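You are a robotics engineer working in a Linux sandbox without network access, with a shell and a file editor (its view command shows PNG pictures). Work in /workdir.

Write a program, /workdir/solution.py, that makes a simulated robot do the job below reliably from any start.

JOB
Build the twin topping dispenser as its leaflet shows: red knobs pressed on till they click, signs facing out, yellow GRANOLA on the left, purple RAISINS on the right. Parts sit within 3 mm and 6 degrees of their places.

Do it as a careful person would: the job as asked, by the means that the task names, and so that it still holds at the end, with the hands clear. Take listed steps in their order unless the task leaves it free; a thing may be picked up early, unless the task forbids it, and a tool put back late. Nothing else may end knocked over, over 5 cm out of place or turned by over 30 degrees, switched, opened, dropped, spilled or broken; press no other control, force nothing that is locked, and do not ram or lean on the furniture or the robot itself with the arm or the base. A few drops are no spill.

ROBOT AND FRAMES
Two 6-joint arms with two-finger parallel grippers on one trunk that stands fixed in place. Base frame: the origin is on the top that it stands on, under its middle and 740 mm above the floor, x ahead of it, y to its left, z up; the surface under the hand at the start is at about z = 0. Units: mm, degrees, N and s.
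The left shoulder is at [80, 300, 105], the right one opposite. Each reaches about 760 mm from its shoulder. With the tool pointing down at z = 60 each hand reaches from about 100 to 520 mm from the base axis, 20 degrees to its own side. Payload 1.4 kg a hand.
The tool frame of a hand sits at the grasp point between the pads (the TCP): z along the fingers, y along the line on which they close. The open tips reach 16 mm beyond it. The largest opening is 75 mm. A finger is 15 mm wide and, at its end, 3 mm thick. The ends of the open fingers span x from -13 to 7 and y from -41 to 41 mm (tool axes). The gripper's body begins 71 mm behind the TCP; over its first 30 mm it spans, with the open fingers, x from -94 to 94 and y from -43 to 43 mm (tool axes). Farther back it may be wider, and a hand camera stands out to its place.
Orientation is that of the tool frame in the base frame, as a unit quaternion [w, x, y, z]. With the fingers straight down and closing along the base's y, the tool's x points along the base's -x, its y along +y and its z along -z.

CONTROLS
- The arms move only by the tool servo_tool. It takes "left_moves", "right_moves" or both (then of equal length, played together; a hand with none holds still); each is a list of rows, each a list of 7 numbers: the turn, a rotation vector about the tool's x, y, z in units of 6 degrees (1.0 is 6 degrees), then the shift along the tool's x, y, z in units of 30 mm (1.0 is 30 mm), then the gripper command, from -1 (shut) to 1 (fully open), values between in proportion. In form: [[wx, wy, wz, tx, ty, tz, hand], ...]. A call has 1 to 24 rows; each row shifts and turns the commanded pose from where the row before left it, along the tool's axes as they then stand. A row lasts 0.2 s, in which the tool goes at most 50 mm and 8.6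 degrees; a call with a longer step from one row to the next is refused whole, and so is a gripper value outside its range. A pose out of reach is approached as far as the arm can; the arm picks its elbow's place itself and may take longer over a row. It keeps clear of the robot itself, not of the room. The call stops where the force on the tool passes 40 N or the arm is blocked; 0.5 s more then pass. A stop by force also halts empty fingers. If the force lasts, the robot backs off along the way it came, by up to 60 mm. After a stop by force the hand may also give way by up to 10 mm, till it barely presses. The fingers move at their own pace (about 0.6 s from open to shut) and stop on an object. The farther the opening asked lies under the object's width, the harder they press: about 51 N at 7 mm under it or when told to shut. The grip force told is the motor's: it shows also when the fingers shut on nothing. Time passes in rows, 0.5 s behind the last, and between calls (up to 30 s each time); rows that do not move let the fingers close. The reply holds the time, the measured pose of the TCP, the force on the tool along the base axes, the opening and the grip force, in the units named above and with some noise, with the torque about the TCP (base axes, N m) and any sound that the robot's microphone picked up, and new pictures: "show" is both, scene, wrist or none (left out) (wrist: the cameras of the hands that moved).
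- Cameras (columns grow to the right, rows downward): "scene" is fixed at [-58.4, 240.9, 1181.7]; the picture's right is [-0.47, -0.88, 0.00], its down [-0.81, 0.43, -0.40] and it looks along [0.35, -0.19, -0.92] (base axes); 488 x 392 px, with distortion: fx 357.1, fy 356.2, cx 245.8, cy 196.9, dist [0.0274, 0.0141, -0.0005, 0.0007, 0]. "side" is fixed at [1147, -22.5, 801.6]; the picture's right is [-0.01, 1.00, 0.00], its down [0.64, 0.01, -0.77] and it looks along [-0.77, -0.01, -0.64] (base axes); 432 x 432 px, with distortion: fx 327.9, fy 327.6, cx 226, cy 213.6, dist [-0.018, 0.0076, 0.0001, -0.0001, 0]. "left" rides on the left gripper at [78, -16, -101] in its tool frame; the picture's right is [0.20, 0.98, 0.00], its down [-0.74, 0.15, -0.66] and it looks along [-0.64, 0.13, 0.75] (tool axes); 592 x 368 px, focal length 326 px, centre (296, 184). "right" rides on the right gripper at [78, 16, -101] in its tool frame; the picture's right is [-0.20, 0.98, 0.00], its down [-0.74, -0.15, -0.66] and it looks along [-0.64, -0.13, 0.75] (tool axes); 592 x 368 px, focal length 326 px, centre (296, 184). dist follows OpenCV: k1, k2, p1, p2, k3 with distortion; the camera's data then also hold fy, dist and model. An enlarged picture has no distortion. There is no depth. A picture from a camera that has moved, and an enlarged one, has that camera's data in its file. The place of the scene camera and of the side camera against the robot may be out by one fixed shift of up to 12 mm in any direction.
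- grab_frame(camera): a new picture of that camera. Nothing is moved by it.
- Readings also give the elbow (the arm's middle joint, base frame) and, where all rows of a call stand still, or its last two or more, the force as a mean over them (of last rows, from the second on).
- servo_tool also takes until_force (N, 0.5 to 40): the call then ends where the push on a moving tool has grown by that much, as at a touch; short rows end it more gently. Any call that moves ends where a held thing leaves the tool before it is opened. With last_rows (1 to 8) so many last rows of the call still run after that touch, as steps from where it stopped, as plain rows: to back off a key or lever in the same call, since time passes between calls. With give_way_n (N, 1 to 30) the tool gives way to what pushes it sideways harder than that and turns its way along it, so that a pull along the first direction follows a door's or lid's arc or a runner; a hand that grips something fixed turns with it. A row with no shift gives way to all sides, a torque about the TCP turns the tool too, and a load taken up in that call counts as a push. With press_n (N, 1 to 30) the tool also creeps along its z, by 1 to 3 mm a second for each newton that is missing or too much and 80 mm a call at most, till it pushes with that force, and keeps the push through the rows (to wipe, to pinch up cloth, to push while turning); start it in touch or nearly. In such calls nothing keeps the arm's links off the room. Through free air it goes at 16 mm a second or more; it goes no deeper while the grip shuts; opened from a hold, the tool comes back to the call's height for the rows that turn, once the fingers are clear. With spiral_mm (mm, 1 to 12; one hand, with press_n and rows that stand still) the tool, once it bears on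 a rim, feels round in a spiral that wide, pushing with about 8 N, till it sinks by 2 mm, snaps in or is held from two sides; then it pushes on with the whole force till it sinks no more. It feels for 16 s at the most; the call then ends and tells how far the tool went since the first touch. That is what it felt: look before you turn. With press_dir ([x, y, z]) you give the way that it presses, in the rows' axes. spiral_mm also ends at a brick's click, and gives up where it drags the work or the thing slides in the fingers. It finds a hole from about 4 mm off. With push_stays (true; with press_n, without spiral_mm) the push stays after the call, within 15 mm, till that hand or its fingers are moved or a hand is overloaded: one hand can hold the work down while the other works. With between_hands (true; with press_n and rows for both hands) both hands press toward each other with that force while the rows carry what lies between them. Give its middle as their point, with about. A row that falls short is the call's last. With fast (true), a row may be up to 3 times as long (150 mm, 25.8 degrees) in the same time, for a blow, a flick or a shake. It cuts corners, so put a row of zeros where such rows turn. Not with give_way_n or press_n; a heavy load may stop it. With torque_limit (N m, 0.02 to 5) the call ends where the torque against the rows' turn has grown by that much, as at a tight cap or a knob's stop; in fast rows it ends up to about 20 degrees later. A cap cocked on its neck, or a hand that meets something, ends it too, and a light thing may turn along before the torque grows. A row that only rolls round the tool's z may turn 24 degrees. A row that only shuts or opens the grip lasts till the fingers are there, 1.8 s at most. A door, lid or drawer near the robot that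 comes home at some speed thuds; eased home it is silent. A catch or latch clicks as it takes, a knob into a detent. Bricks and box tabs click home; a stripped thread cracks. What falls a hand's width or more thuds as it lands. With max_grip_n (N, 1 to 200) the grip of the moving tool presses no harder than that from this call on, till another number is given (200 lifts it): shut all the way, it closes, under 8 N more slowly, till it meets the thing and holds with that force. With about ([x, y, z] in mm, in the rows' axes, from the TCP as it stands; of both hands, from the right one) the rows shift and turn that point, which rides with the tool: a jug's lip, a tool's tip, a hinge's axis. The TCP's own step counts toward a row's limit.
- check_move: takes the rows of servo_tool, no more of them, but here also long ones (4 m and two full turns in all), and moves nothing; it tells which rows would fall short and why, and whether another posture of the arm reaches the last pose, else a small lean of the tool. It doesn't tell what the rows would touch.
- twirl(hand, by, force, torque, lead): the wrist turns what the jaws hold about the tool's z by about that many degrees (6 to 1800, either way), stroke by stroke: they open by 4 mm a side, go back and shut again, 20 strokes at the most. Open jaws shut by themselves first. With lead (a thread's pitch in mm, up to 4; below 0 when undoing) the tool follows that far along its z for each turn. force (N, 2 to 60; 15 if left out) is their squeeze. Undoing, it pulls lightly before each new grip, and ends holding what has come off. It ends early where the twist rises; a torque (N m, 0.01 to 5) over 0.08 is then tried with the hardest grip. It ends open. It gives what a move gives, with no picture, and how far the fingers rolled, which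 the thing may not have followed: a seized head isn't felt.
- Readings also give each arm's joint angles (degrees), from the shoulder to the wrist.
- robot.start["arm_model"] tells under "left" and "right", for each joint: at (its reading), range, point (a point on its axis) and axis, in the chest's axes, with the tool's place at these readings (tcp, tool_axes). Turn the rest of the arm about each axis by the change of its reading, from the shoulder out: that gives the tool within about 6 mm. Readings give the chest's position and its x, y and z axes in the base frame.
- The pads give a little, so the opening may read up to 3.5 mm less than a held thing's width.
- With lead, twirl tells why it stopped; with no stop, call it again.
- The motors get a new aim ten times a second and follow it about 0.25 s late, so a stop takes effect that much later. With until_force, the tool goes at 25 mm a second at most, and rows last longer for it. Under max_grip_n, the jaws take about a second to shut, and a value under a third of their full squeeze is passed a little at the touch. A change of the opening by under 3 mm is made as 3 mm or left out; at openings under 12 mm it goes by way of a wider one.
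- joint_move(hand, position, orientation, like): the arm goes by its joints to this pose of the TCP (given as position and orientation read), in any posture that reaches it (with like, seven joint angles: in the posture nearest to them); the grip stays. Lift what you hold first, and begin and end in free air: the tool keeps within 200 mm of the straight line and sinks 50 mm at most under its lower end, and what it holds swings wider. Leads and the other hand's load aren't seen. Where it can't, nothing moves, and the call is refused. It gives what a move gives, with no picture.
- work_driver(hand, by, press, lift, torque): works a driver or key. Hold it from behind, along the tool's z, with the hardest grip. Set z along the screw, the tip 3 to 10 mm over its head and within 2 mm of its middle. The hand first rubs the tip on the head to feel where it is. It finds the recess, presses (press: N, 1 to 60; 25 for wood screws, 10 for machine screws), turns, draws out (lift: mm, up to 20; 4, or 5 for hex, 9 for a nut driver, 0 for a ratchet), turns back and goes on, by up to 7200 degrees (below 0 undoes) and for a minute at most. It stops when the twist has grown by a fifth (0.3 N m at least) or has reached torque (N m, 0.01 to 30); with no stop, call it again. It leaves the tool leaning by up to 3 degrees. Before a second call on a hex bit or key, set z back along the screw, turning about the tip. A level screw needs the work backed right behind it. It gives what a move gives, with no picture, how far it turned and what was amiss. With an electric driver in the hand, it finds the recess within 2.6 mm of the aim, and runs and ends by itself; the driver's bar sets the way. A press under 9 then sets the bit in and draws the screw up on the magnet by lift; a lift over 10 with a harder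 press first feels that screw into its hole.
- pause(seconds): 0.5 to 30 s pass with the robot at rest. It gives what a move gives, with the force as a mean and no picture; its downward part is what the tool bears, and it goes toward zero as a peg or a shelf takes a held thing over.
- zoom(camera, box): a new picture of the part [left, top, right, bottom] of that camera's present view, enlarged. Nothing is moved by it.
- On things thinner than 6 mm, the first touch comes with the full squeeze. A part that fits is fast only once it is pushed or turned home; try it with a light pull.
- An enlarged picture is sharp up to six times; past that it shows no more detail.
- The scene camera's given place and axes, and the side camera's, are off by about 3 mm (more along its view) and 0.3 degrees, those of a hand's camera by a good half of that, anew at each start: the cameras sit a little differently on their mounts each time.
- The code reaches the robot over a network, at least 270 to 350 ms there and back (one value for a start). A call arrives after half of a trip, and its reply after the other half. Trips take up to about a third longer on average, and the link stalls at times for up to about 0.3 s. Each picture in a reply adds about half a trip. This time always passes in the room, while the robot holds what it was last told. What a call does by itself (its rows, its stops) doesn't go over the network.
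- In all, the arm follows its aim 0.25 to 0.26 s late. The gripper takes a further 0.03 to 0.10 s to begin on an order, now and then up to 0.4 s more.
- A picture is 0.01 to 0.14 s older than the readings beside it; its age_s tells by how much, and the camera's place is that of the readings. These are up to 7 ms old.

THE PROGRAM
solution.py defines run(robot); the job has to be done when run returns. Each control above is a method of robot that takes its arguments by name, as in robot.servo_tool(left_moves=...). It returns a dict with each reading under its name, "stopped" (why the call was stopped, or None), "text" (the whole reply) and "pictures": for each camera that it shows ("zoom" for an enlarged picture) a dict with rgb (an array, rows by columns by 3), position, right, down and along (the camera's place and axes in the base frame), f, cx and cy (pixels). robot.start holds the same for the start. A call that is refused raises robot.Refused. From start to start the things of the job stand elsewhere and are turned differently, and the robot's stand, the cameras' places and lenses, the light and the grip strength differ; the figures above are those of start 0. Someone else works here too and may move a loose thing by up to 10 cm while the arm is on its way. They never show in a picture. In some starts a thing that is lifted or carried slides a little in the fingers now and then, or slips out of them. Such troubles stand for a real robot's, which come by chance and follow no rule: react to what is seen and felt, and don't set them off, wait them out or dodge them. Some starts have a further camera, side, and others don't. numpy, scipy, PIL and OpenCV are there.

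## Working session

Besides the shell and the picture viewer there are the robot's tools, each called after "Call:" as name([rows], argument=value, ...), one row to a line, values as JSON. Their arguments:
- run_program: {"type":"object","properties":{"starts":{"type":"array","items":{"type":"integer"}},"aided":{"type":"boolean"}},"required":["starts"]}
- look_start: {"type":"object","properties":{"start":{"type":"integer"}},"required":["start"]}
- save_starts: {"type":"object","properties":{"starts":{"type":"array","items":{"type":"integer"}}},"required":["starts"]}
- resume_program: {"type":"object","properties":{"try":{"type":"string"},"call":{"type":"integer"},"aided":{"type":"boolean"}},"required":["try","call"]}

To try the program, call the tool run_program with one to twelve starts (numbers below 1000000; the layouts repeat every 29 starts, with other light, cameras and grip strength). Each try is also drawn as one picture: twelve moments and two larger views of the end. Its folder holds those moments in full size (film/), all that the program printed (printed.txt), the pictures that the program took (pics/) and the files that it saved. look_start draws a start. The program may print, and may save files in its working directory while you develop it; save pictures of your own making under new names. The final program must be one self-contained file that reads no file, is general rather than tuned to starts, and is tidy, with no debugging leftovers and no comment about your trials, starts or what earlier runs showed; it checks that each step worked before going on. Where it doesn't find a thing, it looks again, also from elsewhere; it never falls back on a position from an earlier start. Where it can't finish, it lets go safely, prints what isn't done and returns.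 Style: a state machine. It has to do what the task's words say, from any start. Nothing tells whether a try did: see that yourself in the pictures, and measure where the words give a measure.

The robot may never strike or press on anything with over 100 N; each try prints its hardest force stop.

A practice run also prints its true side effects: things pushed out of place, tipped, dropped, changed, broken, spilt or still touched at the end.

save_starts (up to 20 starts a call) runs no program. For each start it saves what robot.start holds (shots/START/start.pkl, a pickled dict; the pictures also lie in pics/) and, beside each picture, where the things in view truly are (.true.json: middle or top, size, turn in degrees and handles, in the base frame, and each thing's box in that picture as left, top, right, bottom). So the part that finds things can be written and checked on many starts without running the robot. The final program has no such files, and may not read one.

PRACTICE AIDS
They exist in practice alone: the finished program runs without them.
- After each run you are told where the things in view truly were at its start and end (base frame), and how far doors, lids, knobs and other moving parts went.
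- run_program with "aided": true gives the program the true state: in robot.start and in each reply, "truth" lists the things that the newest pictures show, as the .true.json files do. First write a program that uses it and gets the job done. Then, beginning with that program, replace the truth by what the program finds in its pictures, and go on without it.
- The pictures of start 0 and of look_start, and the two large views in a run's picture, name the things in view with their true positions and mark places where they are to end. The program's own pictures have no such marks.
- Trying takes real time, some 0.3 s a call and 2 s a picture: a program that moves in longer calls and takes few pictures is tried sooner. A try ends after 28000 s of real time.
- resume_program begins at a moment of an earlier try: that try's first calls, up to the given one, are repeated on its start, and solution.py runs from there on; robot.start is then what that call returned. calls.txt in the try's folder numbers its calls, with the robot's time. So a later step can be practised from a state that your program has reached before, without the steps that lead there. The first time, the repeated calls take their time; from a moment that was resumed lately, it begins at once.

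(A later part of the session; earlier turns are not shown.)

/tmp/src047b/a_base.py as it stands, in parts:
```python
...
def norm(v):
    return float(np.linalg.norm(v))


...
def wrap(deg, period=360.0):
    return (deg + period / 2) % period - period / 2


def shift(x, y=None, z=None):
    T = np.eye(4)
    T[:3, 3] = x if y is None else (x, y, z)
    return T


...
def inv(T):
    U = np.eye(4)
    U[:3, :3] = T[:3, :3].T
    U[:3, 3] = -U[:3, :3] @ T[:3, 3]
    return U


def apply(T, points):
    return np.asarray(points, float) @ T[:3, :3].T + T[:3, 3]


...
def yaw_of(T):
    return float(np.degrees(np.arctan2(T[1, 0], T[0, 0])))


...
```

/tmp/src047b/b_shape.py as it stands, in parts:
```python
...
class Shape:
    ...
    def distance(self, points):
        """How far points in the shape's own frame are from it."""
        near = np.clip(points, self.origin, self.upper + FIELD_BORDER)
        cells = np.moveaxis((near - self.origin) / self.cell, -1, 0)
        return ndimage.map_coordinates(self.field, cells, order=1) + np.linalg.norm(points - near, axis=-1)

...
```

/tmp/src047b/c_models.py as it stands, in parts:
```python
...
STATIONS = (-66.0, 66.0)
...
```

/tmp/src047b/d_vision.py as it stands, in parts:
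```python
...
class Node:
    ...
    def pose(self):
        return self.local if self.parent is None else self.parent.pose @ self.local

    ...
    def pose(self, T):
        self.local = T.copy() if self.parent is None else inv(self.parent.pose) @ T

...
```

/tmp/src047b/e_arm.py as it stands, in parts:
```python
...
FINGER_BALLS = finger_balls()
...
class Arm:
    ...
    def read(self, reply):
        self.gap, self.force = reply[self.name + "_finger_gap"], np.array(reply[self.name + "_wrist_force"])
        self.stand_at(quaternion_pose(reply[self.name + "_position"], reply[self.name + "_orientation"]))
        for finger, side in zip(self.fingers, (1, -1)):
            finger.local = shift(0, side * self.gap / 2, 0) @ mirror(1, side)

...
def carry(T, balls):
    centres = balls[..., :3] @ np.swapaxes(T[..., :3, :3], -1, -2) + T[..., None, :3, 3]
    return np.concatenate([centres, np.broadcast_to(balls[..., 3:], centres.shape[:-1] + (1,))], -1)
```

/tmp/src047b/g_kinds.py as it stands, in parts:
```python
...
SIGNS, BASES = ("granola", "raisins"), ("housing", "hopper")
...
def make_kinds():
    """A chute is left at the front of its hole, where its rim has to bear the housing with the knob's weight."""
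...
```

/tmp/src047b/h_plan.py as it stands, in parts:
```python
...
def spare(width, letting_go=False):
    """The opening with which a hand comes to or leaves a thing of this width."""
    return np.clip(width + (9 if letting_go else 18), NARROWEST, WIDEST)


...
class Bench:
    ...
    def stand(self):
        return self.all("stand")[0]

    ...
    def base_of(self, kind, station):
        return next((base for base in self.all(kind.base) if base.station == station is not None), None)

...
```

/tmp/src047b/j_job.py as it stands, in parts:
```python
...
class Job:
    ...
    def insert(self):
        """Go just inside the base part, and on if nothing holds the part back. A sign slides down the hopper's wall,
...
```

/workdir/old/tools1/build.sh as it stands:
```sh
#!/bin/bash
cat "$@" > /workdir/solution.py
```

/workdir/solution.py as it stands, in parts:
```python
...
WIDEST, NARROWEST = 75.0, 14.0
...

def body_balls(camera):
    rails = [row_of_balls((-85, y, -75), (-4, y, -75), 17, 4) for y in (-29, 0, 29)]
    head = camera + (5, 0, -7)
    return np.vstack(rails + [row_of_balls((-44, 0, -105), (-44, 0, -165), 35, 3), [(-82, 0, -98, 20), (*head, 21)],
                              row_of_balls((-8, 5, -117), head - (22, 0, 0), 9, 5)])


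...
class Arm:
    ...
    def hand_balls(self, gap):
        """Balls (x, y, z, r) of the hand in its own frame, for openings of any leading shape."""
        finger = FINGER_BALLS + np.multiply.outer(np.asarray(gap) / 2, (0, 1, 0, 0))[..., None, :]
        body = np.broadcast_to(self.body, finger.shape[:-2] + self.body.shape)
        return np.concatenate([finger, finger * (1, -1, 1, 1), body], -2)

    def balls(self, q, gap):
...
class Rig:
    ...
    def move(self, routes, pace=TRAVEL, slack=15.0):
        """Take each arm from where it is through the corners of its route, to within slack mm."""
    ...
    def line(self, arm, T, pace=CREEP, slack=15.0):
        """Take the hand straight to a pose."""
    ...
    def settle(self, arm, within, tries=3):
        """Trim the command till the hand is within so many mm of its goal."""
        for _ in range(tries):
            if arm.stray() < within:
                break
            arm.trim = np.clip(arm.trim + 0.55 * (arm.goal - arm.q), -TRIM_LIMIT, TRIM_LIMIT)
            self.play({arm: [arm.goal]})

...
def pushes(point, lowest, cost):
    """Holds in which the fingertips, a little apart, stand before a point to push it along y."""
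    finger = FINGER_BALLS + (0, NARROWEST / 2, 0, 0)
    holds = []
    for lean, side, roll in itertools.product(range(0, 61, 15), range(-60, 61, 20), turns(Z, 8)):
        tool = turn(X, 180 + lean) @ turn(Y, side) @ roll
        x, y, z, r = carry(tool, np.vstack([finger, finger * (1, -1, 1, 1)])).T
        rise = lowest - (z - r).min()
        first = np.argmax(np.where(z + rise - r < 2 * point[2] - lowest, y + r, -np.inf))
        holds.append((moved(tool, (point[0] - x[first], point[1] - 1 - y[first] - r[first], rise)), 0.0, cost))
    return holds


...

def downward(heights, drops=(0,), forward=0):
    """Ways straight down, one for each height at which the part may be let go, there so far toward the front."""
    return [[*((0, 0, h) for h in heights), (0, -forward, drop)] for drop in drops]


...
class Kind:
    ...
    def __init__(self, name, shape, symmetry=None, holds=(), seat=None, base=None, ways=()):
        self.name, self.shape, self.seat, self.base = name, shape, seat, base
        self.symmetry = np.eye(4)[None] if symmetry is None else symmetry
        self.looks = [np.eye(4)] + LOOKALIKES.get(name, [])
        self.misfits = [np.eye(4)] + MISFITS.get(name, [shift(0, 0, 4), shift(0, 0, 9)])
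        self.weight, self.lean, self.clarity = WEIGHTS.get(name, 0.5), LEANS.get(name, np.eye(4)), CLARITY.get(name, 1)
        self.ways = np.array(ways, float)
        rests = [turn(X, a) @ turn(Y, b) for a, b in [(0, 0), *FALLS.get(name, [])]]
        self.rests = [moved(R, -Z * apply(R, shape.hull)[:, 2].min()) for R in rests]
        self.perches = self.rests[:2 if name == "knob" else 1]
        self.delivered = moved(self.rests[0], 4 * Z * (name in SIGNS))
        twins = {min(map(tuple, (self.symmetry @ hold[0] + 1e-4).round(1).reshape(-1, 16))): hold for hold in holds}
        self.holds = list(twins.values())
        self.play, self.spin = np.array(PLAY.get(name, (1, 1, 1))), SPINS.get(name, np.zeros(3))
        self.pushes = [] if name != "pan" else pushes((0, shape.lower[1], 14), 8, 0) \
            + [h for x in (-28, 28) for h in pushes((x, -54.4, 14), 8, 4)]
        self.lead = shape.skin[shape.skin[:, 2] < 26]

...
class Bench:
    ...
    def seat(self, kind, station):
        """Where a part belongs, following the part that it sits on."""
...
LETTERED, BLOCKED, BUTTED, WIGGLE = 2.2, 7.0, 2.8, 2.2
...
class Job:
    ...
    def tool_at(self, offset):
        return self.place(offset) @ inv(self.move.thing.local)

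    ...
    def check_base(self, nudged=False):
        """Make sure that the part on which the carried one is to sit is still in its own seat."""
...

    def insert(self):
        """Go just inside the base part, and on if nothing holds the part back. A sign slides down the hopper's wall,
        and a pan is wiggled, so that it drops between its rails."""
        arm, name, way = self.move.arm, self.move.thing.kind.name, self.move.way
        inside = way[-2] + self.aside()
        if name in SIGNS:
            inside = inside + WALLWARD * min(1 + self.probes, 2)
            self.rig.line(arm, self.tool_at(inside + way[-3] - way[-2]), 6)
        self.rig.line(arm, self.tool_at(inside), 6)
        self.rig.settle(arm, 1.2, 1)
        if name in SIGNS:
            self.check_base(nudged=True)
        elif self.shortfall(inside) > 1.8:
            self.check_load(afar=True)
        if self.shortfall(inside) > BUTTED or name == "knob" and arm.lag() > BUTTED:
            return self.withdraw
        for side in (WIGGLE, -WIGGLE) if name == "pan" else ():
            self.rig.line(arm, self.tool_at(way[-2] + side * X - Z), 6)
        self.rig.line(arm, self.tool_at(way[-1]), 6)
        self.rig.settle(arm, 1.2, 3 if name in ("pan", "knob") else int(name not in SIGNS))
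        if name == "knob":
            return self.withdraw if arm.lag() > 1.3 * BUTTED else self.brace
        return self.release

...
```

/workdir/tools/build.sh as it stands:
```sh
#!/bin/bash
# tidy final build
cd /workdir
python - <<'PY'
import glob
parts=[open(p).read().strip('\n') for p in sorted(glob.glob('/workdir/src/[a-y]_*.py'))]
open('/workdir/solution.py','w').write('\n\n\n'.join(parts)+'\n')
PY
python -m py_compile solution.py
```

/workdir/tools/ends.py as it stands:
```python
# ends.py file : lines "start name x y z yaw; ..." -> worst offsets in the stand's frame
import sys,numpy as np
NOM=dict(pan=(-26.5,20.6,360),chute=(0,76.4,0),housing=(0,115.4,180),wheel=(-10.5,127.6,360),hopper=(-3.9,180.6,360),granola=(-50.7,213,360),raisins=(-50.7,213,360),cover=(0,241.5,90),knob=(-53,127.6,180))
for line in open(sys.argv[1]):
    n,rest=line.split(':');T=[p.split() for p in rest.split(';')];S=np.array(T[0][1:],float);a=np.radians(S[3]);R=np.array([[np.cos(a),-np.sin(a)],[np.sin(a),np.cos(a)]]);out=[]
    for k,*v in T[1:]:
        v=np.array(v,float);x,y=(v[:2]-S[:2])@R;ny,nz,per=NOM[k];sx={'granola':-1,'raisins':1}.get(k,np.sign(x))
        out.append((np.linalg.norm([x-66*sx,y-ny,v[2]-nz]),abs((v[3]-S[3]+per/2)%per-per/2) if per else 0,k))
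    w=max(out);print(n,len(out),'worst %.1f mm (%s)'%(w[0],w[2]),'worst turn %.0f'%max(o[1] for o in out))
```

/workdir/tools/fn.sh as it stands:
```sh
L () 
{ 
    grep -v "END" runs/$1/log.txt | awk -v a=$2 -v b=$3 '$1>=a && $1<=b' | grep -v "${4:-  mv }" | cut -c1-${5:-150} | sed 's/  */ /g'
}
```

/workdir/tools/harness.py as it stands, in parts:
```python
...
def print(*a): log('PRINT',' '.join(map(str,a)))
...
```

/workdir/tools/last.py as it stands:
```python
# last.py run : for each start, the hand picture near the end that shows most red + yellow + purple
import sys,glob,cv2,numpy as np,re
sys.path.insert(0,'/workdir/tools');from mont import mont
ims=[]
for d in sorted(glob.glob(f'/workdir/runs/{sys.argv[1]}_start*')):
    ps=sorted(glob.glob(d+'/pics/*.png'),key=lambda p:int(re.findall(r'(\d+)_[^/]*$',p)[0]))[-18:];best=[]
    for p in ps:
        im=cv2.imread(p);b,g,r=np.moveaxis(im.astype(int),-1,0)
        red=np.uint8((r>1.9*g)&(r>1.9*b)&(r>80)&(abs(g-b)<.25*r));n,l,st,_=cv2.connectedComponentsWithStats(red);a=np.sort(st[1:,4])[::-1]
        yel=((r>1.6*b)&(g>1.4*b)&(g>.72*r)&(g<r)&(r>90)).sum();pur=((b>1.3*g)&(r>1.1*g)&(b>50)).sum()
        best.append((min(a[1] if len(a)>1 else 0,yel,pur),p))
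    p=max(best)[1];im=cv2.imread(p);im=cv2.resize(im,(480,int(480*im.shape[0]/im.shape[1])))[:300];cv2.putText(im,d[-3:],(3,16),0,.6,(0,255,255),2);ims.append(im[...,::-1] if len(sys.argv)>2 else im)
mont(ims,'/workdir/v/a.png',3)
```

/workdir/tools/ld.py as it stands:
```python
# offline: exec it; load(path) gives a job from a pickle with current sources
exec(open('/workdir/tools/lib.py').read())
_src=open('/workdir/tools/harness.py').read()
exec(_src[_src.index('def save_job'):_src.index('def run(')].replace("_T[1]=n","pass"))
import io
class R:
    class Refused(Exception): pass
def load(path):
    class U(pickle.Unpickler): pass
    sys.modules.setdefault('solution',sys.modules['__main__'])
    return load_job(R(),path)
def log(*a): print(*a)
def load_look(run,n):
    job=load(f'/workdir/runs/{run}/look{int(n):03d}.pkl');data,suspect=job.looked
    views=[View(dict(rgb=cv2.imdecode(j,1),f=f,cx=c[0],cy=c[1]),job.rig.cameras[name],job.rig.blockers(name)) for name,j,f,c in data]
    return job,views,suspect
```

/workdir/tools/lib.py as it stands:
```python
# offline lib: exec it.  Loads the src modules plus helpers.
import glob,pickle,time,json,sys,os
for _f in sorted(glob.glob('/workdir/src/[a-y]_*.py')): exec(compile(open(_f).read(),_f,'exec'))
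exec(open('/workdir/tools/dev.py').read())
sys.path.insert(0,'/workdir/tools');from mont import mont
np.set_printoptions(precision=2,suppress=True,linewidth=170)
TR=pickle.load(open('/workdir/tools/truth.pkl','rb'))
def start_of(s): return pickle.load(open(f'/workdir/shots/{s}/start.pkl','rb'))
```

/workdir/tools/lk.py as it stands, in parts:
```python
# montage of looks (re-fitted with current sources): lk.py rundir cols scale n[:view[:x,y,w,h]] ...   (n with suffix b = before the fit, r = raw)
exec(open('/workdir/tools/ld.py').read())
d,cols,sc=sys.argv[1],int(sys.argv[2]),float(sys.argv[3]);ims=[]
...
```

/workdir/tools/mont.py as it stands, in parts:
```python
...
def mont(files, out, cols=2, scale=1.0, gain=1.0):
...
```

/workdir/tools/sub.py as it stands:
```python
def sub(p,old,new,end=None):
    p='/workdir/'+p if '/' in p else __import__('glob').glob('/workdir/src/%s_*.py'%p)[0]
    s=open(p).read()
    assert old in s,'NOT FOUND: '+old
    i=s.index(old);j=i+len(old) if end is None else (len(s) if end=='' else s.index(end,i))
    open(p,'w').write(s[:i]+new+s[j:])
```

```bash
cd /workdir && python - <<'EOF'
import glob,re,numpy as np,collections
np.set_printoptions(precision=2,suppress=True)
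E=collections.defaultdict(list);T=collections.defaultdict(list)
for p in sorted(glob.glob('runs/04[0-35]_start*/log.txt')):
    txt=open(p).read()
    ends=re.findall(r'END (\w+) (\d) \[(.*?)\]',txt)
    if len(ends)<16: continue
    for k,s,v in ends: E[k.replace('granola','sign').replace('raisins','sign')].append((np.array(v.split(),float),p[5:17],s))
    last={}
    for k,s,v in re.findall(r'PRINT (\w+) (\d):.*TRUE \[(.*?)\]',txt): last[k,s]=np.array(v.split(),float)
    for (k,s),v in last.items(): T[k.replace('granola','sign').replace('raisins','sign')].append((v,p[5:17],s))
for name,D in(('vision',E),('truth',T)):
  print(name)
  for k,v in D.items():
    a=np.array([x[0] for x in v]);n=np.linalg.norm(a,axis=1);print(' %-8s'%k,len(a),'mean',np.median(a,0),'sd',a.std(0),'p50/90/max',np.percentile(n,[50,90,100]),[(x[1],x[0]) for x,m in zip(v,n) if m>2.9])
EOF
```

```text
vision
 pan      82 mean [-0.1  -0.55 -0.05] sd [0.95 0.63 0.62] p50/90/max [1.18 1.86 4.18] [('041_start80/', array([-2.5, -0.6,  3.3]))]
 wheel    82 mean [-0.2 -0.3 -0.7] sd [1.13 0.97 0.45] p50/90/max [1.59 2.41 2.86] []
 knob     82 mean [-0.1 -0.6 -0.7] sd [0.9  1.04 0.25] p50/90/max [1.58 2.1  2.86] []
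 sign     82 mean [-0.2  0.1 -0.3] sd [1.25 1.04 0.57] p50/90/max [1.41 2.6  5.01] [('040_start72/', array([-2.5,  2.3,  1.5])), ('041_start61/', array([-2.3, -2.3,  2.6])), ('042_start105', array([-2.3, -2. , -0.8])), ('045_start119', array([-2.7, -3.6, -2.2]))]
 housing  82 mean [ 0.  -0.5 -0.6] sd [0.55 0.46 0.2 ] p50/90/max [0.99 1.38 1.55] []
 cover    82 mean [ 0.05 -0.2  -0.3 ] sd [0.85 0.85 0.25] p50/90/max [1.08 1.72 4.01] [('045_start119', array([-2.1, -3.4, -0.3]))]
 chute    82 mean [-0.1  0.2 -0.1] sd [0.73 0.74 0.2 ] p50/90/max [0.96 1.47 2.09] []
 hopper   82 mean [-0.05  0.   -0.2 ] sd [0.76 0.68 0.23] p50/90/max [1.01 1.45 2.25] []
truth
 pan      82 mean [ 0.  -0.4  0.4] sd [0.84 0.58 0.34] p50/90/max [1.08 1.57 4.38] [('041_start80/', array([-2.6,  0.4,  3.5]))]
 chute    82 mean [ 0.  -0.1 -0.4] sd [0.81 0.74 0.  ] p50/90/max [1.09 1.58 2.27] []
 housing  82 mean [ 0.   0.  -0.4] sd [0.61 0.68 0.  ] p50/90/max [1.04 1.33 1.88] []
 wheel    82 mean [ 0.2  0.5 -0.6] sd [0.83 1.12 0.  ] p50/90/max [1.37 2.28 3.04] [('042_start103', array([ 0.6,  2.8, -0.6])), ('043_start113', array([ 1.9,  2.3, -0.6]))]
 hopper   82 mean [ 0.05 -0.9  -0.6 ] sd [0.96 0.91 0.11] p50/90/max [1.52 2.23 5.92] [('045_start119', array([-3.5, -4.5, -1.6])), ('045_start121', array([-2.1, -2.9, -0.6]))]
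 sign     82 mean [-0.05 -0.15  0.  ] sd [1.36 1.07 0.22] p50/90/max [1.32 2.53 6.49] [('045_start119', array([-4. , -4.7, -2. ])), ('045_start126', array([3.2, 1. , 0. ])), ('045_start127', array([ 2.8, -0.8,  0. ]))]
 cover    82 mean [ 0.05 -0.2  -1.1 ] sd [1.06 1.06 0.22] p50/90/max [1.63 2.27 5.61] [('045_start119', array([-3.3, -4.4, -1.1])), ('045_start126', array([ 2.9,  0.8, -1.1])), ('045_start127', array([ 0.1, -3.5, -1.1]))]
```

```bash
cd /workdir && sed -n 8,40p tools/ld.py | cut -c1-220; cat > /tmp/t.py <<'EOF'
exec(open('/workdir/tools/ld.py').read())
rows=[]
for p in sorted(glob.glob('/workdir/runs/04[0-35]_start*/job_end.pkl')):
    try: job=load(p)
    except Exception as e: print(p,repr(e)[:80]);continue
    b=job.bench
    for t in b.things:
        if t.kind.name in SIGNS and t.station is not None:
            U=inv(b.stand.pose@shift(STATIONS[t.station],0,0));h=b.base_of(t.kind,t.station);ho=b.base_of(h.kind,t.station)
            holder=apply(U@h.pose,(0,-50.7,85.4))-(0,-50.7,213);s=apply(U,t.middle)-(0,-50.7,213)
            rows.append([*holder,*(s-holder),*s,wrap(yaw_of(U@h.pose)),wrap(yaw_of(U@ho.pose),180)])
            if norm(s)>2.5: print(p[14:27],t.kind.name,np.array(rows[-1]))
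a=np.array(rows);print(len(a),'holder|rel|total|yaws');print(np.median(a,0));print(a.std(0));print(np.corrcoef(a[:,0],a[:,3])[0,1],np.corrcoef(a[:,1],a[:,4])[0,1])
print(np.histogram(a[:,3],np.arange(-2.25,2.3,.5))[0],np.histogram(a[:,4],np.arange(-2.25,2.3,.5))[0])
EOF
python /tmp/t.py
```

```text
def load(path):
    class U(pickle.Unpickler): pass
    sys.modules.setdefault('solution',sys.modules['__main__'])
    return load_job(R(),path)
def log(*a): print(*a)
def load_look(run,n):
    job=load(f'/workdir/runs/{run}/look{int(n):03d}.pkl');data,suspect=job.looked
    views=[View(dict(rgb=cv2.imdecode(j,1),f=f,cx=c[0],cy=c[1]),job.rig.cameras[name],job.rig.blockers(name)) for name,j,f,c in data]
    return job,views,suspect
040_start72/j raisins [-1.04  1.22  0.53 -1.47  1.32  0.99 -2.5   2.54  1.52 -0.89 -0.41]
040_start81/j raisins [ 0.81 -0.33  0.55  1.65  0.68 -1.33  2.45  0.36 -0.78  0.25  0.08]
041_start61/j granola [-1.2  -1.08 -0.56 -1.15 -0.68  3.16 -2.35 -1.76  2.6  -0.04 -0.35]
042_start100/ granola [-1.24 -0.92 -0.31 -1.07 -0.58 -0.2  -2.31 -1.49 -0.51 -0.05 -0.09]
042_start102/ raisins [ 1.08 -0.31 -0.13  1.51 -0.39 -0.36  2.59 -0.7  -0.5   0.5   0.3 ]
042_start105/ granola [-0.65 -0.86 -0.6  -1.5  -0.68 -0.23 -2.15 -1.55 -0.82 -0.81 -0.66]
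043_start110/ raisins [ 0.78 -0.77 -0.01  1.76  0.79 -0.38  2.54  0.02 -0.39 -0.09 -0.21]
043_start115/ granola [-1.59 -0.67  0.27 -0.73 -0.68 -0.05 -2.32 -1.35  0.22 -0.78 -0.23]
045_start119/ granola [-3.36 -3.82 -1.95  0.24 -0.24 -0.22 -3.12 -4.06 -2.17 -0.21 -0.22]
045_start127/ granola [-0.32 -1.75 -0.27 -1.13 -0.42 -0.36 -1.45 -2.17 -0.63  0.04 -0.09]
83 holder|rel|total|yaws
[-0.16  0.05 -0.15 -0.02 -0.11 -0.18 -0.21  0.02 -0.33 -0.16 -0.13]
[0.9  0.85 0.38 0.93 0.5  0.5  1.25 1.04 0.56 0.51 0.34]
-0.061114413535078446 0.1350132844769483
[ 0  6 20 12 10 12 17  5  1] [ 0  1  8 26 33 12  2  1  0]
```

```bash
cd /workdir && sed -n '1,400p' runs/047_start132/calls.txt | awk '$2>560 && $2<800' | awk '{printf "%s:%s:%s ", $1,int($2),substr($4,1,2)}' | cut -c1-2500; echo; ls runs/047_start132/pics | grep -E "left.png|right.png" | sort -n | awk -F_ '$1>330 && $1<640' | tr '\n' ' '
```

```text
260:561:se 261:562:se 262:563:se 263:565:se 264:565:gr 265:566:zo 266:566:zo 267:586:se 268:588:se 269:588:ch 270:588:ch 271:591:se 272:592:se 273:592:gr 274:598:se 275:599:gr 276:601:se 277:602:se 278:604:se 279:606:se 280:606:gr 281:607:ch 282:613:se 283:615:se 284:616:gr 285:619:se 286:621:se 287:621:gr 288:621:zo 289:622:zo 290:625:se 291:626:se 292:626:gr 293:627:zo 294:627:zo 295:629:se 296:631:se 297:632:se 298:634:se 299:635:se 300:636:gr 301:636:zo 302:637:zo 303:649:se 304:650:se 305:650:ch 306:651:ch 307:659:se 308:661:se 309:661:gr 310:661:zo 311:662:zo 312:666:se 313:667:se 314:667:gr 315:669:se 316:671:se 317:672:se 318:673:se 319:674:se 320:676:se 321:685:se 322:690:se 323:694:se 324:694:zo 325:695:zo 326:695:zo 327:696:zo 328:696:zo 329:697:zo 330:697:zo 331:698:zo 332:698:zo 333:706:ch 334:706:ch 335:716:se 336:719:se 337:720:gr 338:720:zo 339:721:zo 340:724:se 341:724:gr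 342:726:se 343:728:se 344:729:se 345:730:se 346:731:se 347:732:se 348:733:se 349:735:se 350:744:se 351:747:se 352:748:zo 353:748:zo 354:749:zo 355:749:zo 356:750:zo 357:750:zo 358:751:zo 359:751:zo 360:752:zo 361:759:ch 362:759:ch 363:768:se 364:771:se 365:772:gr 366:772:zo 367:773:zo 368:776:se 369:777:gr 370:779:se 371:780:se 372:782:se 373:783:se 374:784:se 375:786:se 376:795:se 377:799:se 

332_right.png 341_right.png 350_left.png 356_left.png 380_left.png 384_left.png 409_left.png 413_left.png 437_left.png 442_left.png 465_left.png 469_left.png 493_left.png 497_left.png 521_left.png 525_left.png 549_left.png 553_left.png 558_left.png 561_left.png 564_left.png 568_left.png 580_right.png 584_right.png 591_right.png 594_right.png 597_right.png 600_right.png 606_right.png 615_left.png 619_left.png 626_left.png 630_left.png 633_left.png 638_left.png 
```

```bash
cd /workdir && python - <<'EOF'
import sys;sys.path.insert(0,'tools');from mont import mont
import glob
d='runs/047_start132/pics/'
fs=[glob.glob(d+'%d_*.png'%n)[0] for n in (350,351,356,384,413,442,525,553,558,561,564,568)]
mont(fs,'v/a.png',3,0.8,1.3)
EOF
```

```text
(no output)
```

View /workdir/v/a.png

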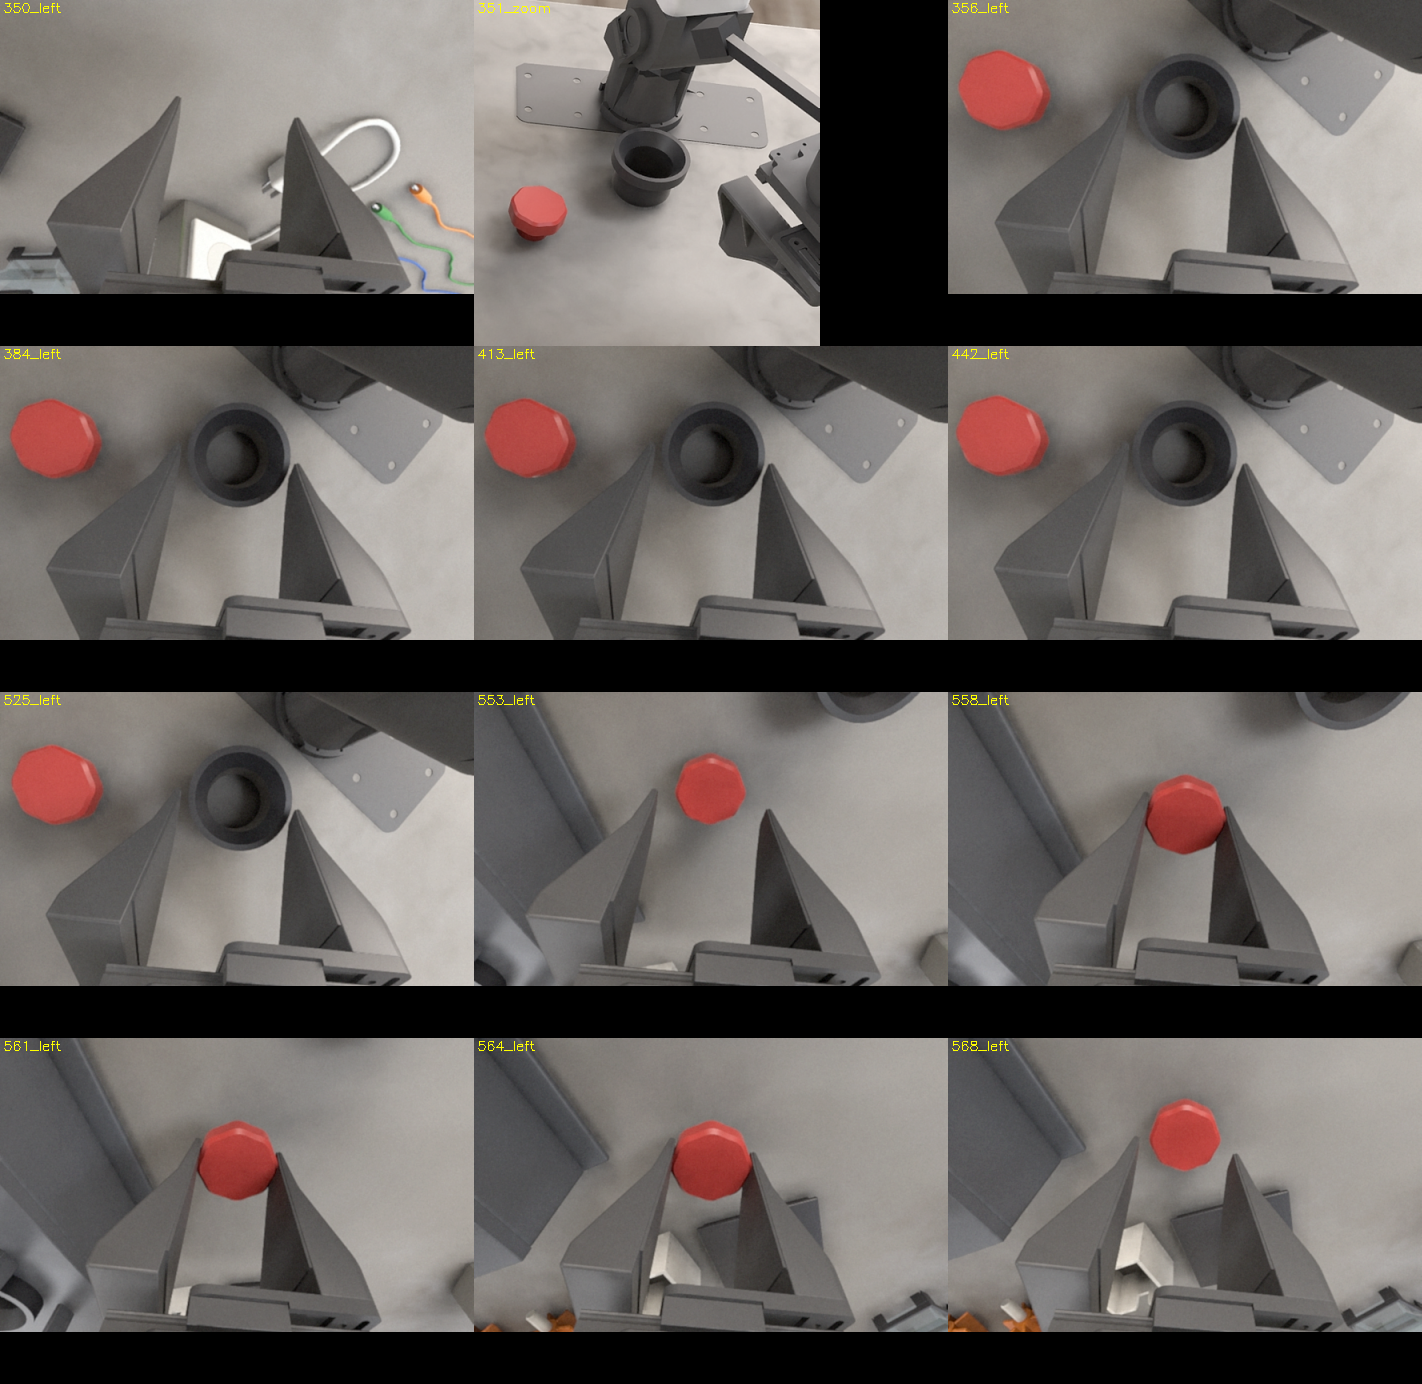

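```bash
cd /workdir && cat > /tmp/t.py <<'EOF'
exec(open('/workdir/tools/lib.py').read())
import collections
K=make_kinds()
for n,k in K.items():
    C=collections.defaultdict(list)
    for tool,w,c in k.holds:
        def g(gap):
            f=FINGER_BALLS+(0,gap/2,0,0);b=carry(tool,np.vstack([f,f*(1,-1,1,1)]));return (k.shape.distance(b[:,:3])-b[:,3]).min()
        C[w,c].append((g(spare(w)),g(spare(w,True)),g(w+5),g(w+2)))
    for key,v in C.items():
        v=np.array(v);a=v[:,0]>.7;b=v[:,1]>.7
        print(n,key,len(v),'fit18',a.sum(),'fit9',b.sum(),'fit18 & blocked at +5:',(a&(v[:,2]<0)).sum(),'fit9 & blocked at +5:',(b&(v[:,2]<0)).sum(),'at +2',(a&(v[:,3]<-.3)).sum(),(b&(v[:,3]<-.3)).sum())
EOF
python /tmp/t.py
```

```text
pan (27.2, 0) 80 fit18 39 fit9 39 fit18 & blocked at +5: 0 fit9 & blocked at +5: 0 at +2 0 0
pan (2.4, 1) 240 fit18 66 fit9 66 fit18 & blocked at +5: 0 fit9 & blocked at +5: 0 at +2 0 0
pan (2.4, 2.0) 320 fit18 42 fit9 42 fit18 & blocked at +5: 0 fit9 & blocked at +5: 0 at +2 0 0
chute (57, 0.0) 40 fit18 40 fit9 40 fit18 & blocked at +5: 0 fit9 & blocked at +5: 0 at +2 0 0
chute (43.4, 2) 40 fit18 40 fit9 10 fit18 & blocked at +5: 27 fit9 & blocked at +5: 0 at +2 27 0
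housing (58, 0.0) 40 fit18 40 fit9 40 fit18 & blocked at +5: 0 fit9 & blocked at +5: 0 at +2 0 0
housing (58, 1) 40 fit18 40 fit9 40 fit18 & blocked at +5: 0 fit9 & blocked at +5: 0 at +2 0 0
housing (3, 4) 80 fit18 14 fit9 14 fit18 & blocked at +5: 0 fit9 & blocked at +5: 0 at +2 0 0
housing (3, 6) 160 fit18 14 fit9 14 fit18 & blocked at +5: 0 fit9 & blocked at +5: 0 at +2 0 0
wheel (24.6, 0.0) 80 fit18 36 fit9 34 fit18 & blocked at +5: 1 fit9 & blocked at +5: 0 at +2 0 0
wheel (44, 2) 80 fit18 47 fit9 47 fit18 & blocked at +5: 4 fit9 & blocked at +5: 4 at +2 8 8
wheel (10, 1.5) 40 fit18 26 fit9 20 fit18 & blocked at +5: 6 fit9 & blocked at +5: 0 at +2 7 1
knob (40.8, 0.0) 40 fit18 40 fit9 40 fit18 & blocked at +5: 0 fit9 & blocked at +5: 0 at +2 0 0
knob (40.8, 5) 40 fit18 40 fit9 40 fit18 & blocked at +5: 0 fit9 & blocked at +5: 0 at +2 0 0
hopper (2.5, 1.8) 640 fit18 112 fit9 84 fit18 & blocked at +5: 28 fit9 & blocked at +5: 0 at +2 28 0
hopper (2.5, 0.0) 320 fit18 72 fit9 72 fit18 & blocked at +5: 0 fit9 & blocked at +5: 0 at +2 0 0
granola (4, 0.5) 80 fit18 80 fit9 80 fit18 & blocked at +5: 0 fit9 & blocked at +5: 0 at +2 0 0
granola (50, 0) 80 fit18 80 fit9 80 fit18 & blocked at +5: 0 fit9 & blocked at +5: 0 at +2 0 0
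granola (50, 3) 36 fit18 36 fit9 36 fit18 & blocked at +5: 0 fit9 & blocked at +5: 0 at +2 0 0
raisins (4, 0.5) 80 fit18 80 fit9 80 fit18 & blocked at +5: 0 fit9 & blocked at +5: 0 at +2 0 0
raisins (50, 0) 80 fit18 80 fit9 80 fit18 & blocked at +5: 0 fit9 & blocked at +5: 0 at +2 0 0
raisins (50, 3) 36 fit18 36 fit9 36 fit18 & blocked at +5: 0 fit9 & blocked at +5: 0 at +2 0 0
cover (23.4, 0) 200 fit18 80 fit9 80 fit18 & blocked at +5: 0 fit9 & blocked at +5: 0 at +2 0 0
```

```bash
cd /workdir && grep -l "pan doesn't go in" runs/04*_start*/log.txt; for f in runs/04[235]_start*/log.txt; do n=$(grep -c "== withdraw pan" $f); [ $n -gt 0 ] && echo $f $n; done; for s in 133 134; do echo $s; awk '$2<700{printf "%s", substr($4,1,1); if ($1%50==0) printf "|%d@%d|",$1,$2}' runs/047_start$s/calls.txt; echo; done
```

```text
runs/042_start100/log.txt 5
runs/043_start114/log.txt 2
runs/043_start116/log.txt 1
runs/045_start125/log.txt 2
runs/045_start127/log.txt 8
133
sszzzzzzzzzssgsgsgssgssssgsgssgsgszzsgsgsgssgsgzsg|50@150|zzzccsgsgssssssgcsgssgzssssgccgssssgssssssgcsgsssg|100@264|zzsgzzsgzzssssssssssgzzccsgssgssssgcssgsgssssgsccg|150@377|sgsssssgcsssgssssgzzssgzzssgzzssssssssssssssssssss|200@449|sssssszzzzzzzzzgsssssszzzzzzzzzssgsgzgccssgzzssgss|250@561|ssssgcgsssgzsssgccgsgssssssgzcsssgssgzzsgzzsssgzzs|300@642|sssssssssgzzccssgzssgsssssgcssgssgzzssg
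134
sszzzzzzzzzssgsgsgssgssssgsgsgssgsszzsgsgsgzzsgzsg|50@135|zccsgssgzzsssssgsscsssgssgzzsgzzsssgzzssgzzssssgzz|100@230|ssgzzssgzzssgzzssssgzzsgzzssgzzssgzzssgzzssgzzssgz|150@277|zssssgzzssgzzssssgzzsssgzzssgzzssgzzsgzzssgzzssssg|200@323|zzssgzzssszzzzzzzzzgcssssgssgzzsgzzsssgzzsssgzzsgz|250@396|zssgzzsssgzzssssssssssgzzccssgsgssssssgcgssgssssgs|300@473|sccsgsgssssgcssssgssgzzsgzzsgzzsssssssssgzzccssgss|350@558|gssssssgcssgssgzzsssgzzsssgzzssssssgzzsccsgzsgssss|400@622|ssgcsssgssgzzsssgzzsssgzzsgzzsssssgzzcsssc
```

```bash
cd /workdir && . tools/fn.sh; grep -n "== withdraw pan" runs/045_start127/log.txt | head -3 | cut -c1-140; t=$(grep -m1 "== withdraw pan" runs/045_start127/log.txt | awk '{print int($1)}'); L 045_start127 $((t-12)) $((t+32)) "look" 150 | head -50; python - <<'EOF'
import sys;sys.path.insert(0,'tools');from mont import mont
import glob
d='runs/047_start134/pics/'
fs=sorted(glob.glob(d+'*.png'),key=lambda p:int(p.split('/')[-1].split('_')[0]))
fs=[f for f in fs if 118<int(f.split('/')[-1].split('_')[0])<140][:9]
mont(fs,'v/a.png',3,0.8,1.3)
EOF
```

```text
165: 275.3 c140 == withdraw pan left st 1  cost 2.3 w 29 [  0.0 -87.0  40.0] [0.0 1.5 0.7] cpu 61
177: 286.9 c152 == withdraw pan left st 1  cost 2.3 w 29 [  0.0 -87.0  40.0] [0.0 1.5 0.7] cpu 62
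187: 296.3 c162 == withdraw pan left st 1  cost 2.3 w 29 [  0.0 -87.0  40.0] [0.0 1.5 0.7] cpu 64
 263.2 c126 mv l n1 lag [ 0.2 0.1 -0.1 -0.8 1.0 -1.0] F [-1.3 -2.6 1.9] gap 27.4
 264.7 c127 mv l n3 lag [-0.3 0.0 0.3 -0.4 -0.6 0.3] F [-0.9 -2.5 -1.2] gap 27.4
 264.7 c127 == carry pan left st 1 cost 2.2 w 29 [ 0.0 -87.0 40.0] [0.0 1.5 0.7] cpu 57
 264.7 c128 FOLLOW 0.33>0.33 [0.0 0.0]
 264.7 c128 CHANGE [ 0.3 -0.2 -0.3 0.6 3.0 -0.8]
 264.7 c131 == line_up pan left st 1 cost 2.3 w 29 [ 0.0 -87.0 40.0] [0.0 1.5 0.7] cpu 59
 270.4 c132 mv l n6 lag [ 0.1 -0.1 0.0 -0.2 0.1 0.1] F [-0.2 0.4 -1.1] gap 27.4
 270.4 c135 miss [ 0.0 -8.0 10.0] 0.48 [ 0.3 -0.3 -0.3 0.8 -1.5 0.7] Terr [-2.1 0.6 -0.2] tilt 2/0 yaw 2/-1
 270.4 c135 == insert pan left st 1 cost 2.3 w 29 [ 0.0 -87.0 40.0] [0.0 1.5 0.7] cpu 60
 274.3 c136 mv l n3 lag [ 0.5 0.7 0.0 -1.1 0.8 -4.0] F [-1.6 -1.0 1.0] gap 27.4
 275.3 c137 mv l n1 lag [ 0.2 0.9 0.2 -1.7 0.7 -3.2] F [-1.2 1.9 2.7] gap 27.4
 275.3 c140 == withdraw pan left st 1 cost 2.3 w 29 [ 0.0 -87.0 40.0] [0.0 1.5 0.7] cpu 61
 279.0 c141 mv l n3 lag [-0.1 0.4 0.1 -0.5 -0.9 0.6] F [ 0.5 -3.0 -0.1] gap 27.4
 279.0 c141 == line_up pan left st 1 cost 2.3 w 29 [ 0.0 -87.0 40.0] [0.0 1.5 0.7] cpu 61
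 280.0 c142 mv l n1 lag [ 0.1 -0.2 -0.1 -0.9 -0.5 1.5] F [-0.2 -0.5 0.4] gap 27.4
 281.1 c143 mv l n1 lag [-0.2 0.2 0.1 0.9 -1.1 1.0] F [ 0.7 1.5 -1.8] gap 27.4
 282.1 c144 mv l n1 lag [-0.2 -0.1 -0.0 -0.3 -0.5 -0.2] F [-1.2 2.4 -0.4] gap 27.4
 282.1 c147 miss [ 0.0 -8.0 10.0] 0.46 [ 0.1 0.2 0.1 -0.9 -0.1 0.2] Terr [-1.7 1. 0.3] tilt 2/0 yaw 1/-1
 282.1 c147 == insert pan left st 1 cost 2.3 w 29 [ 0.0 -87.0 40.0] [0.0 1.5 0.7] cpu 61
 285.9 c148 mv l n3 lag [-0.1 0.4 -0.2 -1.4 0.3 -3.8] F [-0.6 0.2 3.2] gap 27.4
 286.9 c149 mv l n1 lag [-0.0 0.5 -0.0 -2.2 0.3 -3.1] F [-0.1 -1.4 3.5] gap 27.4
 286.9 c152 == withdraw pan left st 1 cost 2.3 w 29 [ 0.0 -87.0 40.0] [0.0 1.5 0.7] cpu 62
 290.6 c153 mv l n3 lag [-0.5 0.6 -0.2 -1.6 -1.8 1.7] F [-0.4 -1.1 -1.3] gap 27.4
 290.6 c153 == line_up pan left st 1 cost 2.3 w 29 [ 0.0 -87.0 40.0] [0.0 1.5 0.7] cpu 62
 291.7 c154 mv l n1 lag [ 0.3 -0.1 -0.3 -0.0 1.0 -0.3] F [-0.8 0.7 -1.5] gap 27.4
 291.7 c157 miss [ 1.1 -7.4 10.0] 0.41 [ 0.2 -0.2 0.2 0.7 -0.4 0.2] Terr [-1.3 0.9 0.3] tilt 2/0 yaw 2/-1
 291.7 c157 == insert pan left st 1 cost 2.3 w 29 [ 0.0 -87.0 40.0] [0.0 1.5 0.7] cpu 63
 295.3 c158 mv l n3 lag [ 0.5 1.0 -0.1 -2.2 0.6 -2.7] F [-1.1 -1.6 1.7] gap 27.4
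 296.3 c159 mv l n1 lag [ 0.0 0.7 0.0 -2.1 0.5 -2.8] F [0.0 1.2 0.6] gap 27.4
 296.3 c162 == withdraw pan left st 1 cost 2.3 w 29 [ 0.0 -87.0 40.0] [0.0 1.5 0.7] cpu 64
 300.0 c163 mv l n3 lag [-0.4 0.3 -0.4 -1.0 -1.8 3.2] F [ 0.0 0.9 -2.1] gap 27.4
 300.0 c163 == line_up pan left st 1 cost 2.3 w 29 [ 0.0 -87.0 40.0] [0.0 1.5 0.7] cpu 64
 301.1 c164 mv l n1 lag [-0.1 -0.5 0.2 1.3 0.2 0.0] F [ 0.4 -4.3 0.3] gap 27.4
 302.2 c165 mv l n1 lag [-0.1 -0.1 -0.0 0.1 -1.4 2.2] F [ 0.1 -4.5 -1.2] gap 27.4
 303.2 c166 mv l n1 lag [-0.1 0.0 0.1 0.8 -0.6 -0.7] F [ 0.4 2.7 -2.0] gap 27.4
 303.2 c169 miss [-1.1 -8.6 10.0] 0.46 [-0.0 0.0 0.1 -0.9 0.1 1.1] Terr [-1.6 1.3 0.4] tilt 2/0 yaw 1/-1
 303.2 c169 == insert pan left st 1 cost 2.3 w 29 [ 0.0 -87.0 40.0] [0.0 1.5 0.7] cpu 65
```

View /workdir/v/a.png

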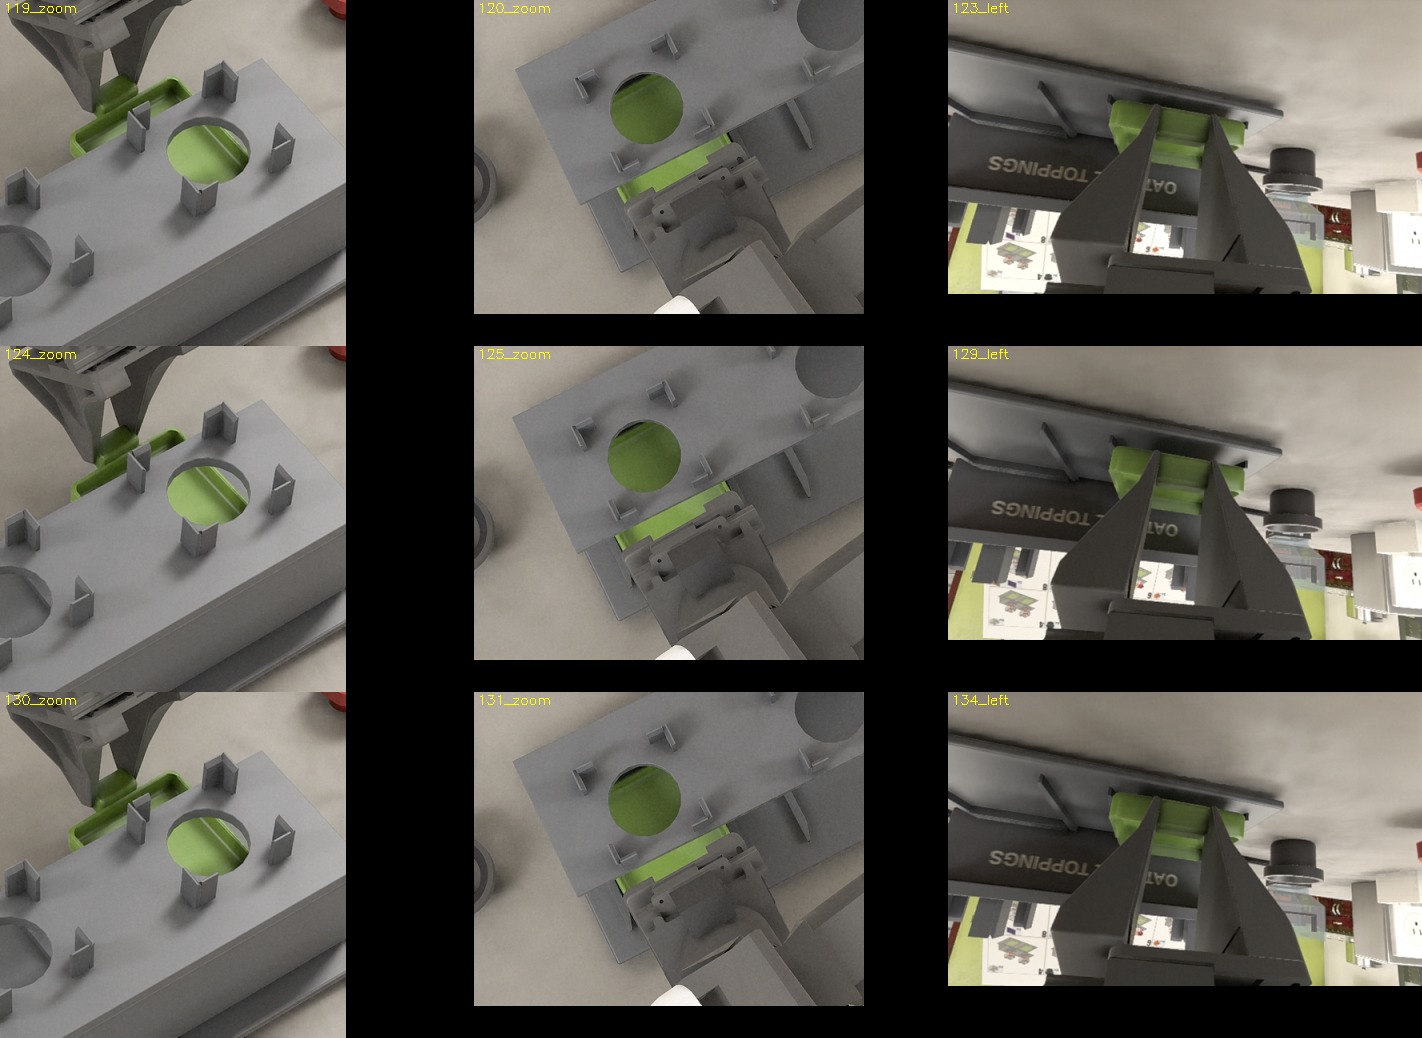

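```bash
cd /workdir && cat > /tmp/e4.py <<'EOF'
exec(open('/workdir/tools/sub.py').read())
sub('e','''def body_balls(camera):
''','''def both_fingers(gap):
    """Balls of both fingers in the tool's frame, for openings of any leading shape."""
    finger = FINGER_BALLS + np.multiply.outer(np.asarray(gap) / 2, (0, 1, 0, 0))[..., None, :]
    return np.concatenate([finger, finger * (1, -1, 1, 1)], -2)


def body_balls(camera):
''')
sub('e','''        finger = FINGER_BALLS + np.multiply.outer(np.asarray(gap) / 2, (0, 1, 0, 0))[..., None, :]
        body = np.broadcast_to(self.body, finger.shape[:-2] + self.body.shape)
        return np.concatenate([finger, finger * (1, -1, 1, 1), body], -2)
''','''        fingers = both_fingers(gap)
        return np.concatenate([fingers, np.broadcast_to(self.body, fingers.shape[:-2] + self.body.shape)], -2)
''')
sub('g','''    finger = FINGER_BALLS + (0, NARROWEST / 2, 0, 0)
    holds = []
''','''    holds = []
''')
sub('g','carry(tool, np.vstack([finger, finger * (1, -1, 1, 1)])).T','carry(tool, both_fingers(NARROWEST)).T')
sub('g','''def downward(''','''def closes_on(shape, tool, width):
    """Whether the fingers shut on a hold without meeting a wider piece of the shape first."""
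    balls = carry(tool, both_fingers(spare(width, letting_go=True)))
    return (shape.distance(balls[:, :3]) - balls[:, 3]).min() > 0.7


def downward(''')
sub('g','self.holds = list(twins.values())','self.holds = [hold for hold in twins.values() if closes_on(shape, *hold[:2])]')
sub('j','''    def insert(self):
''','''    def centring(self):
        """The play of the parts in a stack adds up, so hoppers and signs are left at that end of theirs which makes up for it."""
        kind = self.move.thing.kind
        place = self.bench.stand.pose @ shift(STATIONS[self.station], 0, 0) @ kind.seat
        most = 1.4 * X if kind.name in SIGNS else (X + Y) * (kind.name == "hopper")
        return np.clip(-1.3 * (inv(place) @ self.bench.seat(kind, self.station))[:3, 3], -most, most)

    def insert(self):
''')
sub('j','''        self.rig.settle(arm, 1.2, 1)
        if name in SIGNS:
            self.check_base(nudged=True)
        elif''','''        self.rig.settle(arm, 1.2, 1)
        for offset in (way[-2] + WIGGLE * X - Z, way[-2] - WIGGLE * X - Z, inside) if name == "pan" else ():
            self.rig.line(arm, self.tool_at(offset), 6)
        if name in SIGNS:
            self.check_base(nudged=True)
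        elif''')
sub('j','''        for side in (WIGGLE, -WIGGLE) if name == "pan" else ():
            self.rig.line(arm, self.tool_at(way[-2] + side * X - Z), 6)
        self.rig.line(arm, self.tool_at(way[-1]), 6)
''','''        self.rig.line(arm, self.tool_at(way[-1] + self.centring()), 6)
''')
EOF
python /tmp/e4.py && tools/build.sh && awk 'length>130{print FILENAME":"FNR": "$0}' solution.py; (timeout 560 python tools/fake.py "[16,0]" > /tmp/f1.txt 2>&1 & timeout 560 python tools/fake.py "[4,5]" > /tmp/f2.txt 2>&1; wait; cat /tmp/f1.txt /tmp/f2.txt | grep -v rows)
```

```text
16 t919 cpu163 RpanR5 panR0 RpanL10 RpanL8 panR0 chuR2 RchuL6 chuR2 houL0 houR0 wheR1 knoR0 knoR1 hopR3 RhopL5 hopR0 raiR3 RgraR10 graR2 covL0 covR0
0 t711 cpu116 panL0 panR2 chuR2 houL0 houR0 wheR2 wheL3 knoL0 knoR0 RhopL6 hopL1 hopR2 raiR2 graL3 covL0 covR0
4 t827 cpu227 panR0 RpanR10 panR3 chuR2 RchuR6 chuR2 houR0 houR2 wheR1 wheR2 knoL1 RknoR4 knoR0 hopR2 RhopL5 hopR0 RgraR10 graR2 RraiR10 raiR2 covR0
5 t802 cpu113 RpanL6 panL1 panR10 PpanR0 chuR2 RchuL6 chuL2 houR0 houL0 wheL1 wheR1 knoR1 knoL1 hopL1 RhopR5 hopR1 graL2 raiL2 covL0 covR0
```

```bash
cd /workdir && cp -r src /tmp/src048 && cp solution.py /tmp/final048.py
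```

```text
(no output)
```

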